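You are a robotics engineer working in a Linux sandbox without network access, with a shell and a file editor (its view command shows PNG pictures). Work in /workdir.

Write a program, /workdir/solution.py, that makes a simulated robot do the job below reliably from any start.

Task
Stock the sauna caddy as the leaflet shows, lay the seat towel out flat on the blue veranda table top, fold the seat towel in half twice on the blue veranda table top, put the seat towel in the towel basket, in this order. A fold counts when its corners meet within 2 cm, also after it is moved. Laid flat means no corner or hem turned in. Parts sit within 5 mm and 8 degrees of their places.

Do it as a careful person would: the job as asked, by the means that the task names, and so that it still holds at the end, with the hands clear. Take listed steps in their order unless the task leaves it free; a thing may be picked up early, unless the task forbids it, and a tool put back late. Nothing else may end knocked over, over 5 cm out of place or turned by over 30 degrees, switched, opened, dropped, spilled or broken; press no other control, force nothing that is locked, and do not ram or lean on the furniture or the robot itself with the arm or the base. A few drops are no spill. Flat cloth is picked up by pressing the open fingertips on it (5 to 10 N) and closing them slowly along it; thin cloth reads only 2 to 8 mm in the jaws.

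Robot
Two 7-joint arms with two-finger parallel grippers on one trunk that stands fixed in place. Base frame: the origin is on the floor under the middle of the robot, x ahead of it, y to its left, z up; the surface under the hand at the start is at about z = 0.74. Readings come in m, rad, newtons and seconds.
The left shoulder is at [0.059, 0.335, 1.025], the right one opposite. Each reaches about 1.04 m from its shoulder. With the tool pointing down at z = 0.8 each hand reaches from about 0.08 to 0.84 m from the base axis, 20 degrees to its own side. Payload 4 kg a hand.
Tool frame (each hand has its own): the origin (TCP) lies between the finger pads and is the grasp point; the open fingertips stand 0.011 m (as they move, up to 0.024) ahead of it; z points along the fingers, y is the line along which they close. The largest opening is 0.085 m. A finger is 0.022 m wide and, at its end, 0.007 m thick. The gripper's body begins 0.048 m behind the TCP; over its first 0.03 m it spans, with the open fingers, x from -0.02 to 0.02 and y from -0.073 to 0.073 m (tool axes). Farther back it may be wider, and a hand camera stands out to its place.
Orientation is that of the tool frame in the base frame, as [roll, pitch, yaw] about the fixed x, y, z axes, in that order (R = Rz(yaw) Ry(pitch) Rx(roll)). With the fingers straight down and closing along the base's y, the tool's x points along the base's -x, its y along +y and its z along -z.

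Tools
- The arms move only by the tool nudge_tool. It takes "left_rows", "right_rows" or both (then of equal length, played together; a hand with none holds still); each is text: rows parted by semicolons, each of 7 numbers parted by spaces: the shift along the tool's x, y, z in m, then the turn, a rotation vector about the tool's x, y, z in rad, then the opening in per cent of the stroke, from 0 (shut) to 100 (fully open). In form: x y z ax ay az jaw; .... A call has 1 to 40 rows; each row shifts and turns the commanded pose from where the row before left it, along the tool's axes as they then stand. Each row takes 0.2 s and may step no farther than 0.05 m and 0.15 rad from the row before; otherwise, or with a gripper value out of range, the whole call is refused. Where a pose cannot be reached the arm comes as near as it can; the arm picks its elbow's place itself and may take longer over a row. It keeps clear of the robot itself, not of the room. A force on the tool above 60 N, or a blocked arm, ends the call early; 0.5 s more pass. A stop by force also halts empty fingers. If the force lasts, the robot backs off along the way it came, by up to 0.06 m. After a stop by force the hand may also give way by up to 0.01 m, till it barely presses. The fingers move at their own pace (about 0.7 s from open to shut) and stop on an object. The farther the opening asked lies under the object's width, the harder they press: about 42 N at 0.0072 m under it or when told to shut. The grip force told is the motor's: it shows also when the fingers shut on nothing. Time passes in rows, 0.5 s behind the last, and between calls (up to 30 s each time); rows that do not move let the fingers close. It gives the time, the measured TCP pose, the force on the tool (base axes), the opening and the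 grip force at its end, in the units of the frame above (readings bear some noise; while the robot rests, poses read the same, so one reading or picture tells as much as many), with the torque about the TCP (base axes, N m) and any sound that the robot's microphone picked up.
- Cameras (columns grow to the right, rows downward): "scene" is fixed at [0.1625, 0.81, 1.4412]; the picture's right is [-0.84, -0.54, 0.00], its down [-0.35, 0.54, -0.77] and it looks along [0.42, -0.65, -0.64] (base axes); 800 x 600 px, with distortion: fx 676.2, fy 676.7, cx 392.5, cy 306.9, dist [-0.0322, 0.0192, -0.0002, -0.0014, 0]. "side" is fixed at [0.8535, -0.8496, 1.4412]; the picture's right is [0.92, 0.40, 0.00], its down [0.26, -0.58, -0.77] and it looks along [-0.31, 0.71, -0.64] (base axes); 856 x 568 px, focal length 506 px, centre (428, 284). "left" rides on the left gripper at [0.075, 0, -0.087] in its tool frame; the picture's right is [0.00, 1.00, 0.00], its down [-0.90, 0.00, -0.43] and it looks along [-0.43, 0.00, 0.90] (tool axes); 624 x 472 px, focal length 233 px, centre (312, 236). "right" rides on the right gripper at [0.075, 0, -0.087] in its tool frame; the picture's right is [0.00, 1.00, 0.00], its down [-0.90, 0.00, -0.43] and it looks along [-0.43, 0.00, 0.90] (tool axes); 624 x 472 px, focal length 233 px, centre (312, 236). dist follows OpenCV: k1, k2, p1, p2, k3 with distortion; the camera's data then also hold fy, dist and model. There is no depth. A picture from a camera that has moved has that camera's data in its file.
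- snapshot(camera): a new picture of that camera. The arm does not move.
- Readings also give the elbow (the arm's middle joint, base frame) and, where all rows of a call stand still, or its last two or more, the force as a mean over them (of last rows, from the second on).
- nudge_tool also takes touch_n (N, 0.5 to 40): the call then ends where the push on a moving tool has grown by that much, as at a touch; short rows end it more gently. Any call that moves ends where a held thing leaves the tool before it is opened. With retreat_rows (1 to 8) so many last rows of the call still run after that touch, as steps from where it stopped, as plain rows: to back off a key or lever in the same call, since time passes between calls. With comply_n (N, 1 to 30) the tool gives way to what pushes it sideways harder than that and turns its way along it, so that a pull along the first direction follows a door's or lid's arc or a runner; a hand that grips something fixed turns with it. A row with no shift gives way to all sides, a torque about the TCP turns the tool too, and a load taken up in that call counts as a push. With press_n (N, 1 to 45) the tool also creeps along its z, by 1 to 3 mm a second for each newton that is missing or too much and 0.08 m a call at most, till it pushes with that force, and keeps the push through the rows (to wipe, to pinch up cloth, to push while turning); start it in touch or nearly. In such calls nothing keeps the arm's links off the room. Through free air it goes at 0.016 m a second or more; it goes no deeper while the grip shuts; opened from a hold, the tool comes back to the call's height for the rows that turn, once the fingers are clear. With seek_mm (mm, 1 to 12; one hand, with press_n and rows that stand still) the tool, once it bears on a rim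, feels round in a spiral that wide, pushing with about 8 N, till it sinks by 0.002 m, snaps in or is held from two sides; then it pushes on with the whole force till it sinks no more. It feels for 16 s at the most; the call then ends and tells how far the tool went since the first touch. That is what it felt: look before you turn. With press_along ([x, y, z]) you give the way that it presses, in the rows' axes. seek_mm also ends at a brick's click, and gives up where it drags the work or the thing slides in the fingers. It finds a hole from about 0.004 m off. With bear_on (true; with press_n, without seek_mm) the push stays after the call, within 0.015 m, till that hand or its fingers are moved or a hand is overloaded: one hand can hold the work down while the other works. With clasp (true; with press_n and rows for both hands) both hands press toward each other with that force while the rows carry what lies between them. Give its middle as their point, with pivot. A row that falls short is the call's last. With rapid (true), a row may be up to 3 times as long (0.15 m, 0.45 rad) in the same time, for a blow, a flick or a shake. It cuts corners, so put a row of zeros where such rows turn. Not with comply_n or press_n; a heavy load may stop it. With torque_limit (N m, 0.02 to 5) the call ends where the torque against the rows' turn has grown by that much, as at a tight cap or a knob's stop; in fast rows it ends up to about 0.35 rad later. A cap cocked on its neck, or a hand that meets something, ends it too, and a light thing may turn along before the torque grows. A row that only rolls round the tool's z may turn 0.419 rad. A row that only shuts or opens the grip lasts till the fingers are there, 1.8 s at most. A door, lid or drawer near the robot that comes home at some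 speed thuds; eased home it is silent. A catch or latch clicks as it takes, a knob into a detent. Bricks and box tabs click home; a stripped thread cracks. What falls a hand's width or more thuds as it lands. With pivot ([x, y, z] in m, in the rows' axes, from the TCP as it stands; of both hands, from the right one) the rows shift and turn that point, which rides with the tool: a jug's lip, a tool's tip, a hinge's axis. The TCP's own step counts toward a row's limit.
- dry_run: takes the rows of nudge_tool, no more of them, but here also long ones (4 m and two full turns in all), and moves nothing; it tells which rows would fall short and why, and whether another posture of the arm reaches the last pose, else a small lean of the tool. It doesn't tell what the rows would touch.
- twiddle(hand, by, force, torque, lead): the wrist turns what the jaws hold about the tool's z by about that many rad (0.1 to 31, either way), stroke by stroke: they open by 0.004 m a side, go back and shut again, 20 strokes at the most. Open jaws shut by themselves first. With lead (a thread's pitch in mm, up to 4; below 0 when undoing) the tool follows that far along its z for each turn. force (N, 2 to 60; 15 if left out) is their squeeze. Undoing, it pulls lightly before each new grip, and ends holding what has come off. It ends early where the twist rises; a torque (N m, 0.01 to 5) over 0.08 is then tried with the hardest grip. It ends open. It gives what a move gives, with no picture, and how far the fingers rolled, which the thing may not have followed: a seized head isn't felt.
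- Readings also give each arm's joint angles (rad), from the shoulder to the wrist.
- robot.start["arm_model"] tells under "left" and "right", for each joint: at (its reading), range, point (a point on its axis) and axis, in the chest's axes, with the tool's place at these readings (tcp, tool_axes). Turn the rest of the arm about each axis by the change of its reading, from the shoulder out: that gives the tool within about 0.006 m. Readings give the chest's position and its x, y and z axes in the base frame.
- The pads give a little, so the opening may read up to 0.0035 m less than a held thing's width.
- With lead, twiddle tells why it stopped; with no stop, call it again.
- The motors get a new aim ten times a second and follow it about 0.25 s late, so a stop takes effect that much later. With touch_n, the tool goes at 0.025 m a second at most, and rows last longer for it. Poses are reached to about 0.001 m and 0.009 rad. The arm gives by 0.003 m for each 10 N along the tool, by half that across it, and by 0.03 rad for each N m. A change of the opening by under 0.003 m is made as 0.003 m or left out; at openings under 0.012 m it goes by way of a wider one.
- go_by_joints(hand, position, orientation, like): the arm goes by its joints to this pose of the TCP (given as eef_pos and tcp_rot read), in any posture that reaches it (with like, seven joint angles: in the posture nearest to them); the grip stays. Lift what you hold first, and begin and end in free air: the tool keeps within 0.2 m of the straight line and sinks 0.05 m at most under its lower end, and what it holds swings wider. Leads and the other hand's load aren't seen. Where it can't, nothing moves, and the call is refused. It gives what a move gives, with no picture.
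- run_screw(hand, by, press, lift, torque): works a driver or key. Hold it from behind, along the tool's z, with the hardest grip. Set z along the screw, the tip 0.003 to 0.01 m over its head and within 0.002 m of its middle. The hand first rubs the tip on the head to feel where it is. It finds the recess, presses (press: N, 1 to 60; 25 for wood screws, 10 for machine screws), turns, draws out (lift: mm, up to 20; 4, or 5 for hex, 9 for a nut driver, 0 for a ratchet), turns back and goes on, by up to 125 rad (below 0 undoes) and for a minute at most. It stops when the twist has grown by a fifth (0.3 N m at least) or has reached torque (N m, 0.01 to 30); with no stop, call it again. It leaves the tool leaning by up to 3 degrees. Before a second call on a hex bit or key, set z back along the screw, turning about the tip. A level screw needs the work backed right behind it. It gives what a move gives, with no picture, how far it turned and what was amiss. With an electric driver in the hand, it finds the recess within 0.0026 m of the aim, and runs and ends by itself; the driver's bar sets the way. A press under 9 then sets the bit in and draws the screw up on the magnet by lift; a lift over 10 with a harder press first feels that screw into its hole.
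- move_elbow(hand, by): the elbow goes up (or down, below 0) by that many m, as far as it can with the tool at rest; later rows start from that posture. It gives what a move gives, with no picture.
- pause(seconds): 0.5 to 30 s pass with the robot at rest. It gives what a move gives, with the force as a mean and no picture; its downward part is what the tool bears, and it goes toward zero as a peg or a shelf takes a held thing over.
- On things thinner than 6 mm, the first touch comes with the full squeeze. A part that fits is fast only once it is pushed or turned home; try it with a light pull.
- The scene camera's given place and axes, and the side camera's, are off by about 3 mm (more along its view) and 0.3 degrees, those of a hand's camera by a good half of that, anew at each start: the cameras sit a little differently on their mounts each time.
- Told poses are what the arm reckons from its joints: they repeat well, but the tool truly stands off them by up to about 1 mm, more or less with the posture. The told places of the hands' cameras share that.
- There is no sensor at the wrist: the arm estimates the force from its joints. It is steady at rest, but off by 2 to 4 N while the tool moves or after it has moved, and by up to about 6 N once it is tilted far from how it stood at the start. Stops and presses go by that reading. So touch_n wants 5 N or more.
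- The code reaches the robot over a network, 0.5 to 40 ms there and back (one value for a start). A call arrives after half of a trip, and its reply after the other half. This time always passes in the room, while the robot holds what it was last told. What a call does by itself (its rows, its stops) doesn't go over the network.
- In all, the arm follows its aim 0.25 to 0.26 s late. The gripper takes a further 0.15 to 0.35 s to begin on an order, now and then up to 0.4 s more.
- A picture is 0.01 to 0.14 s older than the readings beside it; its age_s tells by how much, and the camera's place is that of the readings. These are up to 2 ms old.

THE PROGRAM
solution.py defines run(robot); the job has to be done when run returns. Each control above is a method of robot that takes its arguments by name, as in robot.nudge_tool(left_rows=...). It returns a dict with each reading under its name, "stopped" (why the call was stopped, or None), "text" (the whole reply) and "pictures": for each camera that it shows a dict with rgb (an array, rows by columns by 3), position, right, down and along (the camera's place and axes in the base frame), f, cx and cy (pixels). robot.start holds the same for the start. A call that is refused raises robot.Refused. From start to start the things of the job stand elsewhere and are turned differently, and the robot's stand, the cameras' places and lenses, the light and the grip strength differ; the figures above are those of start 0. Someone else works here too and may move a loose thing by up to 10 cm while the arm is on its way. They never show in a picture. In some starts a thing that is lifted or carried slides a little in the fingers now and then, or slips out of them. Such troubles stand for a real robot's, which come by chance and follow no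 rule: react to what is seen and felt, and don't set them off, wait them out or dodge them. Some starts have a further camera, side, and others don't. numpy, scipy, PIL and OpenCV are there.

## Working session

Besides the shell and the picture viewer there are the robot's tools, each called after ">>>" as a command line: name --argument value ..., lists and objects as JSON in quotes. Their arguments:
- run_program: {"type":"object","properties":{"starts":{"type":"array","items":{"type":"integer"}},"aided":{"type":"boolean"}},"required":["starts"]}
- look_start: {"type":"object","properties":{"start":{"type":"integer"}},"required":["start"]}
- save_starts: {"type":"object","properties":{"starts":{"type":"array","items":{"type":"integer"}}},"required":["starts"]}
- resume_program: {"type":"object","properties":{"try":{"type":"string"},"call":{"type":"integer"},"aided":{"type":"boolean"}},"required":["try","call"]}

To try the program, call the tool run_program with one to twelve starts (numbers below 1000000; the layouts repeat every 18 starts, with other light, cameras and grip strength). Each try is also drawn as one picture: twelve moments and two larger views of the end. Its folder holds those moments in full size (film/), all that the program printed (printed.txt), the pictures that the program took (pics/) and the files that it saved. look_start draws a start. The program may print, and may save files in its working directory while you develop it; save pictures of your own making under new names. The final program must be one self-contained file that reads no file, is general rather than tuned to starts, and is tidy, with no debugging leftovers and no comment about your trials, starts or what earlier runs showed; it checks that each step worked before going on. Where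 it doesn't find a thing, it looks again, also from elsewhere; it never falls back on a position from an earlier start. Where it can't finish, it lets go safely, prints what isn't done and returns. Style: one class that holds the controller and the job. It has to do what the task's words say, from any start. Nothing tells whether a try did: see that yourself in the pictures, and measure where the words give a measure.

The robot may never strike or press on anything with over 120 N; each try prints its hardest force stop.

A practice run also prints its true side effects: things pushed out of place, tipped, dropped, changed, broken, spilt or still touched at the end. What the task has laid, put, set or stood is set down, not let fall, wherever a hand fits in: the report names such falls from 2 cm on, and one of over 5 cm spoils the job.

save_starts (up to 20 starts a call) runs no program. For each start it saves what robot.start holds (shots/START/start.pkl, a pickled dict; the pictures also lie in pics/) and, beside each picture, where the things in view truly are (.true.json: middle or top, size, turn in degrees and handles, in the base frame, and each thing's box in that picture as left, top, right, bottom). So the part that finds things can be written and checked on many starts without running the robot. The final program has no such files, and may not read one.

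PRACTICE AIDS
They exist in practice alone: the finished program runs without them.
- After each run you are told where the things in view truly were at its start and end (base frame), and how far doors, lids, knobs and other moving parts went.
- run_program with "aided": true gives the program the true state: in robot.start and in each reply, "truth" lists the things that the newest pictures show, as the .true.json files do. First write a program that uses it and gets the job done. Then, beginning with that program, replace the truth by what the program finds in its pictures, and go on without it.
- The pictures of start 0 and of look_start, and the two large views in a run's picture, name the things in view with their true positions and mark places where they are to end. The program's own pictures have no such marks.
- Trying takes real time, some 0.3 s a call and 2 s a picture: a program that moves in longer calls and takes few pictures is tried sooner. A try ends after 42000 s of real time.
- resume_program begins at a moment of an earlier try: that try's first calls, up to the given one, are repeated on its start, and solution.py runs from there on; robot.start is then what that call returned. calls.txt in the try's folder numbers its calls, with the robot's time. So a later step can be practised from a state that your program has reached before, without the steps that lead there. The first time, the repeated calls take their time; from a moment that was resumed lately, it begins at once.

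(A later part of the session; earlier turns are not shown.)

```bash
cd /workdir; cat solution.py; cat dev/o2.py; cat dev/count.txt
```

```text
import sys; sys.path.insert(0, '/workdir/dev')
from o2 import run
"""order II experiments"""
from ex import *
STRIP = (TOWEL[0], TOWEL[1] / 2)
class O(R):
    def edges(s, corners, way):
        """The rear and the front edge along a way, each from its right end to its left."""
        pairs = np.split(corners[np.argsort(corners @ way)], 2)
        return np.array([pair[np.argsort(pair @ leftward(way))] for pair in pairs])

    def fold(s, grips, depth, least, skim):
        """grips: for each hand, a point of the moving edge and its goal."""
        gap = depth + 0.012
        ways = {hand: unit(goal - edge) for hand, (edge, goal) in grips.items()}
        yaws = {hand: s.nearest_yaw(hand, (edge + goal) / 2, ways[hand]) for hand, (edge, goal) in grips.items()}
        def at(hand, share, along, lift, tilt, gap=0.0):
            edge, goal = grips[hand]
            return s.leaning(hand, edge + share * (goal - edge) + along * ways[hand], lift, yaws[hand], gap, tilt * ways[hand])
        def lead(*points, **options):
            return s.move({hand: [at(hand, *point) for point in points] for hand in grips}, **options)
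        flap = np.mean([np.linalg.norm(goal - edge) for edge, goal in grips.values()]) / 2 - depth
        s.park(*SIDE)
        lead(*((0, depth - gap / 2, lift, 0.05, gap) for lift in (0.12, 0.025)), rest=1)
        if not (s.pinch({hand: at(hand, 0, depth - gap / 2, 0.0, 0.05, gap) for hand in grips}, unit(sum(ways.values())))
                and min(map(s.width, grips)) > least):
            return s.drop(*grips)
        s.true_corners('pinched')
        lead(*((0.5, -flap * np.cos(swing), 0.85 * flap * np.sin(swing), s.LEAN2 * max(0.0, swing - 1.2) / 1.1) for swing in np.arange(0.5, 2.4, 0.3)), pace=0.03, rest=1)
        s.true_corners('arc')
        lead((1, -depth - 0.012, 0.035, s.LEAN2), (1, -depth, skim - 0.006, s.LEAN2), pace=0.015, rest=1)
        s.true_corners('down'); s.peek(*grips)
        lead((1, 0.012 - depth, skim - 0.006, s.LEAN2, 0.028), rest=3)
        s.peek(*grips)
        lead((1, 0.0, skim, s.LEAN2, 0.028), pace=0.012)
        s.peek(*grips)
        lead((1, 0.01, 0.13, 0.0, 0.028))
        s.true_corners('left')
        if s.IRON:
            lead((1, -0.08, 0.06, 0.0), (1, -0.08, skim, 0.0), (1, -0.08, skim - s.IRON, 0.0))
            s.peek(*grips)
            lead((1, 0.02, skim - s.IRON, 0.0), pace=0.02)
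            lead((1, 0.02, 0.13, 0.0))
            s.true_corners('ironed')
        s.park(*SIDE)
        return True

    def fold_first(s, corners):
        moving, goal = s.edges(corners, heading(np.pi))
        point = lambda edge, share: edge[0] + share * (edge[1] - edge[0])
        share = s.INSET1 / TOWEL[0]
        return s.fold({hand: (point(moving, at), point(goal, at) + (-s.OVER1, -s.SKEW)) for hand, at in (('left', share), ('right', 1 - share))}, s.DEPTH1, 0.0007, s.SKIM1)

    def fold_second(s, corners):
        moving, goal = s.edges(corners, heading(-np.pi / 2))
        point = lambda edge: edge[0] + s.INSET2 * unit(edge[1] - edge[0])
        return s.fold({'left': (point(moving), point(goal) + (s.ASIDE, -s.OVER2))}, s.DEPTH2, 0.0027, s.SKIM2)

def main(j):
    j.restore('012_start11'); k = counter(); v = VARIANTS[k % len(VARIANTS)]
    j.__dict__.update(BASE); j.__dict__.update(v); j.note('VAR', v)
    if j.FIRST:
        corners = j.lies_as(j.see_towel(j.site), TOWEL, 0.03, 0.04); j.true_corners('flat')
        j.IRON = j.IRON1; j.fold_first(corners)
    corners = j.lies_as(j.see_towel(j.site + (-0.08, 0.0), 1.13), STRIP, 0.03, 0.04); j.true_corners('half'); j.note('HALF at call', j.robot.n)
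    if not j.SECOND: return
    j.IRON = j.IRON2; j.fold_second(corners)
    corners = j.lies_as(j.see_towel(j.site + (-0.08, -0.1), 1.0), np.array(TOWEL) / 2, 0.03, 0.04); j.note('== spread', spread(j.true_corners('quarter')))
    c = j.edges(corners, heading(-np.pi / 2))[1][0]
    j.park('left'); j.side(c + (0.02, -0.06), lift=0.03); j.park('right')
BASE = dict(FIRST=True, SECOND=True, LEAN2=0.5, DEPTH1=0.045, INSET1=0.06, OVER1=0.0, SKEW=0.005, SKIM1=0.016, IRON1=0.0095,
            DEPTH2=0.046, INSET2=0.075, OVER2=0.0, ASIDE=0.0, SKIM2=0.02, IRON2=0.0)
VARIANTS = [dict()]
run = guard(main, O)
0
```

>>> resume_program --try "015_start11" --call 224 --aided true

```text
start 11: the program ran to its end; ended at 484 s after 64 calls; force stops 0; side effects: none; picture: runs/059_start11/film.png
truly, at the start (base frame, m): sauna caddy middle [0.518, 0.431, 0.751], turned -89.0 degrees; brown scent bottle middle [0.473, 0.252, 0.785], turned -10.0 degrees; green scent bottle middle [0.456, 0.054, 0.785], turned 76.0 degrees; grey scent bottle middle [0.583, 0.138, 0.785], turned 20.0 degrees; foot balm pot middle [0.299, 0.191, 0.766], turned 135.0 degrees; round yellow soap middle [0.364, 0.019, 0.758], turned -65.0 degrees; round bath brush middle [0.482, 0.181, 0.773], turned -59.0 degrees; berry cordial can middle [0.591, 0.212, 0.786], turned 46.0 degrees; berry cordial can middle [0.641, -0.006, 0.786], turned 26.0 degrees; seat towel middle [0.446, -0.115, 0.759], its own corners [[0.456, -0.01, 0.741], [0.511, -0.158, 0.741], [0.392, -0.23, 0.742], [0.347, -0.063, 0.756]], 27% lying open; blue veranda table top top [0.62, -0.05, 0.74], turned -90.0 degrees; towel basket top [0.538, -0.43, 0.745], turned -114.0 degrees; towel basket middle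 [0.538, -0.43, 0.76], turned -114.0 degrees; sauna caddy leaflet middle [0.83, 0.223, 0.873], turned -95.0 degrees
truly, at the end (base frame, m): sauna caddy middle [0.518, 0.431, 0.751], turned -89.0 degrees; brown scent bottle middle [0.561, 0.468, 0.793], turned -92.0 degrees; green scent bottle middle [0.563, 0.397, 0.793], turned 136.0 degrees; grey scent bottle middle [0.483, 0.466, 0.793], turned 19.0 degrees; foot balm pot middle [0.484, 0.395, 0.774], turned 135.0 degrees; round yellow soap middle [0.405, 0.463, 0.766], turned -65.0 degrees; round bath brush middle [0.407, 0.393, 0.781], turned -59.0 degrees; berry cordial can middle [0.639, 0.399, 0.794], turned 39.0 degrees; berry cordial can middle [0.637, 0.47, 0.794], turned 25.0 degrees; seat towel middle [0.391, -0.069, 0.744], its own corners [[0.32, -0.171, 0.764], [0.319, -0.181, 0.741], [0.321, -0.176, 0.744], [0.318, -0.18, 0.748]], 26% lying open; blue veranda table top top [0.62, -0.05, 0.74], turned -90.0 degrees; towel basket top [0.538, -0.43, 0.745], turned -114.0 degrees; towel basket middle [0.538, -0.43, 0.76], turned -114.0 degrees
```

```bash
cd /workdir; cat runs/059_start11/log.txt | cut -c1-260; ls runs/059_start11 runs/059_start11/pics | head -60; cat dev/res.py; cat dev/both.py
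```

```text
[0 v-1 t392 r0] calibrated [0.5185 0.432  4.7348] 1 [0.7416 0.1548 0.2183 0.5557 1.5992 0.9539]
[0 v-1 t392 r0] leaflet [ 0.7348  0.2318 -0.0935]
[0 v-1 t392 r0] front 0.27400000000000013 basket [ 0.5363 -0.4247 -0.4135]
[0 v-1 t392 r0] site [0.49  0.025]
[0 v-1 t392 r0] STOCKED
[0 v-1 t392 r0] VAR {}
[2 v0 t393 r2] sheet [ 5.  1. -0.  3.] stray 3.9 area 1.019
[3 v0 t393 r2] C flat [[320, 268, 3], [321, -161, 9], [653, -158, 8], [655, 273, 3]] 0.751
[6 v0 t401 r10] touch left [ 0.641  0.214  0.761  1.606 -0.     0.05   0.057] 0.0003
[7 v0 t403 r14] touch right [ 0.639 -0.1    0.761 -1.547 -0.    -0.05   0.057] -0.0002
[8 v0 t406 r26] shut [(0.0029, [2.5, 0.1, 5.5]), (0.0025, [4.3, -1.4, 5.7])]
[9 v0 t409 r40] eased [0.0029, 0.0025]
[12 v2 t409 r43] C pinched [[320, 268, 3], [321, -162, 9], [635, -137, 15], [632, 247, 25]] 0.768
[14 v2 t412 r62] C arc [[320, 268, 3], [321, -162, 9], [427, -146, 71], [427, 248, 85]] 0.834
[16 v2 t414 r75] C down [[320, 268, 3], [322, -160, 15], [383, -149, 10], [395, 236, 15]] 0.767
[26 v8 t419 r92] C left [[320, 268, 4], [313, -161, 10], [330, -149, 29], [321, 254, 18]] 0.771
[32 v10 t423 r106] C ironed [[279, 261, 4], [320, -165, 9], [322, -160, 10], [280, 253, 16]] 0.757
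[35 v11 t429 r110] sheet [1. 1. 7. 2.] stray 5.7 area 1.027
[36 v11 t429 r111] C half [[279, 261, 4], [320, -165, 9], [322, -160, 10], [280, 253, 16]] 0.757
[36 v11 t429 r111] HALF at call 36
[39 v11 t437 r119] touch left [ 0.359  0.256  0.761  0.093  0.    -0.05   0.058] 0.0001
[40 v11 t441 r135] shut [(0.0086, [0.8, 5.3, 12.4])]
[41 v11 t443 r146] eased [0.0065]
[43 v12 t443 r148] C pinched [[292, 255, 6], [320, -166, 9], [322, -160, 10], [287, 239, 32]] 0.773
[45 v12 t448 r168] C arc [[339, -21, 86], [320, -166, 9], [322, -160, 10], [320, -28, 117]] 0.866
[47 v12 t450 r180] C down [[337, -77, 6], [320, -166, 8], [323, -162, 9], [326, -96, 41]] 0.782
[54 v15 t454 r191] C left [[320, -171, 23], [319, -181, 0], [321, -176, 3], [318, -180, 7]] 0.765
[57 v16 t460 r196] sheet [3. 1. 5. 5.] stray 2.6 area 1.054
[58 v16 t460 r197] C quarter [[320, -171, 23], [319, -181, 0], [321, -176, 3], [318, -180, 7]] 0.765
[58 v16 t460 r197] == spread 25
runs/059_start11:
calls.txt
film
film.png
log.txt
pics
printed.txt
solution.py
views.pkl

runs/059_start11/pics:
263_left.json
263_left.png
265_left.json
265_left.png
266_scene.json
266_scene.png
273_left.json
273_left.png
274_right.json
274_right.png
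275_scene.json
275_scene.png
277_scene.json
277_scene.png
279_scene.json
279_scene.png
280_left.json
280_left.png
281_right.json
281_right.png
283_left.json
283_left.png
284_right.json
284_right.png
286_left.json
286_left.png
287_right.json
287_right.png
289_scene.json
289_scene.png
291_left.json
291_left.png
292_right.json
292_right.png
295_scene.json
295_scene.png
298_left.json
298_left.png
299_scene.json
299_scene.png
305_left.json
305_left.png
306_scene.json
306_scene.png
308_scene.json
308_scene.png
310_scene.json
310_scene.png
311_left.json
"""set a job up for a resumed try"""
from devjob import *
import re
class R(Dev):
    DEPTH=0.002; INSET=0.012; GAP=0.04; ROUNDS=6; FOLD_GAP=0.04
    def restore(s, run):
        log = open(f'/workdir/runs/{run}/log.txt').read(); f = lambda t: np.array(t.split(), float)
        m = re.findall(r'calibrated \[(.*?)\] \S+ \[(.*?)\]', log)[-1]
        s.caddy = f(m[0]); s.mount['left'] = f(m[1]) / 1000
        s.leaflet = f(re.findall(r'leaflet \[(.*?)\]', log)[-1]); s.basket = f(re.findall(r'basket \[(.*?)\]', log)[-1])
        s.front = float(re.findall(r'front ([\d.]+)', log)[-1]); s.site = f(re.findall(r'site \[(.*?)\]', log)[-1])
        s.stocked = list(PARTS)
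        s.note('calibrated', s.caddy, 1, s.mount['left'] * 1000); s.note('leaflet', s.leaflet); s.note('front', s.front, 'basket', s.basket); s.note('site', s.site); s.note('STOCKED')
        for h in SIDE:
            s.goal[h] = s.goal[h]._replace(yaw=s.wrist_yaw(h, s.goal[h], s.goal[h].yaw)[0])
    def truth(s):
        return (s.things('seat towel') or [None])[0]
    def tell(s, tag):
        t = s.truth()
        if t: s.note('T', tag, 'open', t['lies_open'], 'top', t['top_z'], t['own_corners'])
    def true_corners(s, tag=None):
        s.robot.snapshot(camera='scene')
        c = np.array(s.truth()['own_corners'])
        if tag: s.note('C', tag, np.round((c - (0, 0, 0.741)) * 1000).astype(int).tolist(), s.truth()['top_z'])
        return c
    def peek(s, *hands):
        for h in hands: s.look(h)
    def side(s, place, way=(0.0, 1.0), hand='right', lean=0.55, lift=0.05):
        way = np.array(way); old = s.goal[hand]
        yaw = s.wrist_yaw(hand, place, bearing(way))[0]
        s.go(hand, s.leaning(hand, place, 0.13, yaw, STROKE), s.leaning(hand, place, lift, yaw, STROKE, lean * way), rest=2); s.look(hand)
        s.go(hand, s.leaning(hand, place, 0.13, yaw, STROKE))
    def scene(s):
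        s.robot.snapshot(camera='scene')
def guard(fn, cls=R):
    def run(robot):
        j = cls(robot)
        try: fn(j)
        except Exception: j.note(traceback.format_exc())
        finally: j.save()
    return run
"""both.py cols width run : watcher's views (upright) and peeks, in order"""
from rd import *
ims=[]
for a in sys.argv[3:]:
    d,_,idx=a.partition(':'); r=Run(d)
    for i in [int(i) for i in idx.split(',')] if idx else range(len(r.meta)):
        m=r.meta[i]; im=cv2.imread(r.files[i])
        if m['by'] in ('watch','side'): im=im[245:375,222:402][::-1,::-1]
        elif m['by']=='peek': im=im[205:335,222:402]
        else: continue
        im=cv2.resize(im,None,fx=3,fy=3,interpolation=cv2.INTER_CUBIC); im=np.clip(255*(im/255)**0.7,0,255).astype(np.uint8)
        cv2.putText(im,'v%d %.1f'%(i,1000*m['gap']),(2,24),0,0.9,(0,255,255),2); ims.append(im)
w=int(sys.argv[2]); mont(ims,'/workdir/v/a.png',int(sys.argv[1]),w,int(w*130/180))
```

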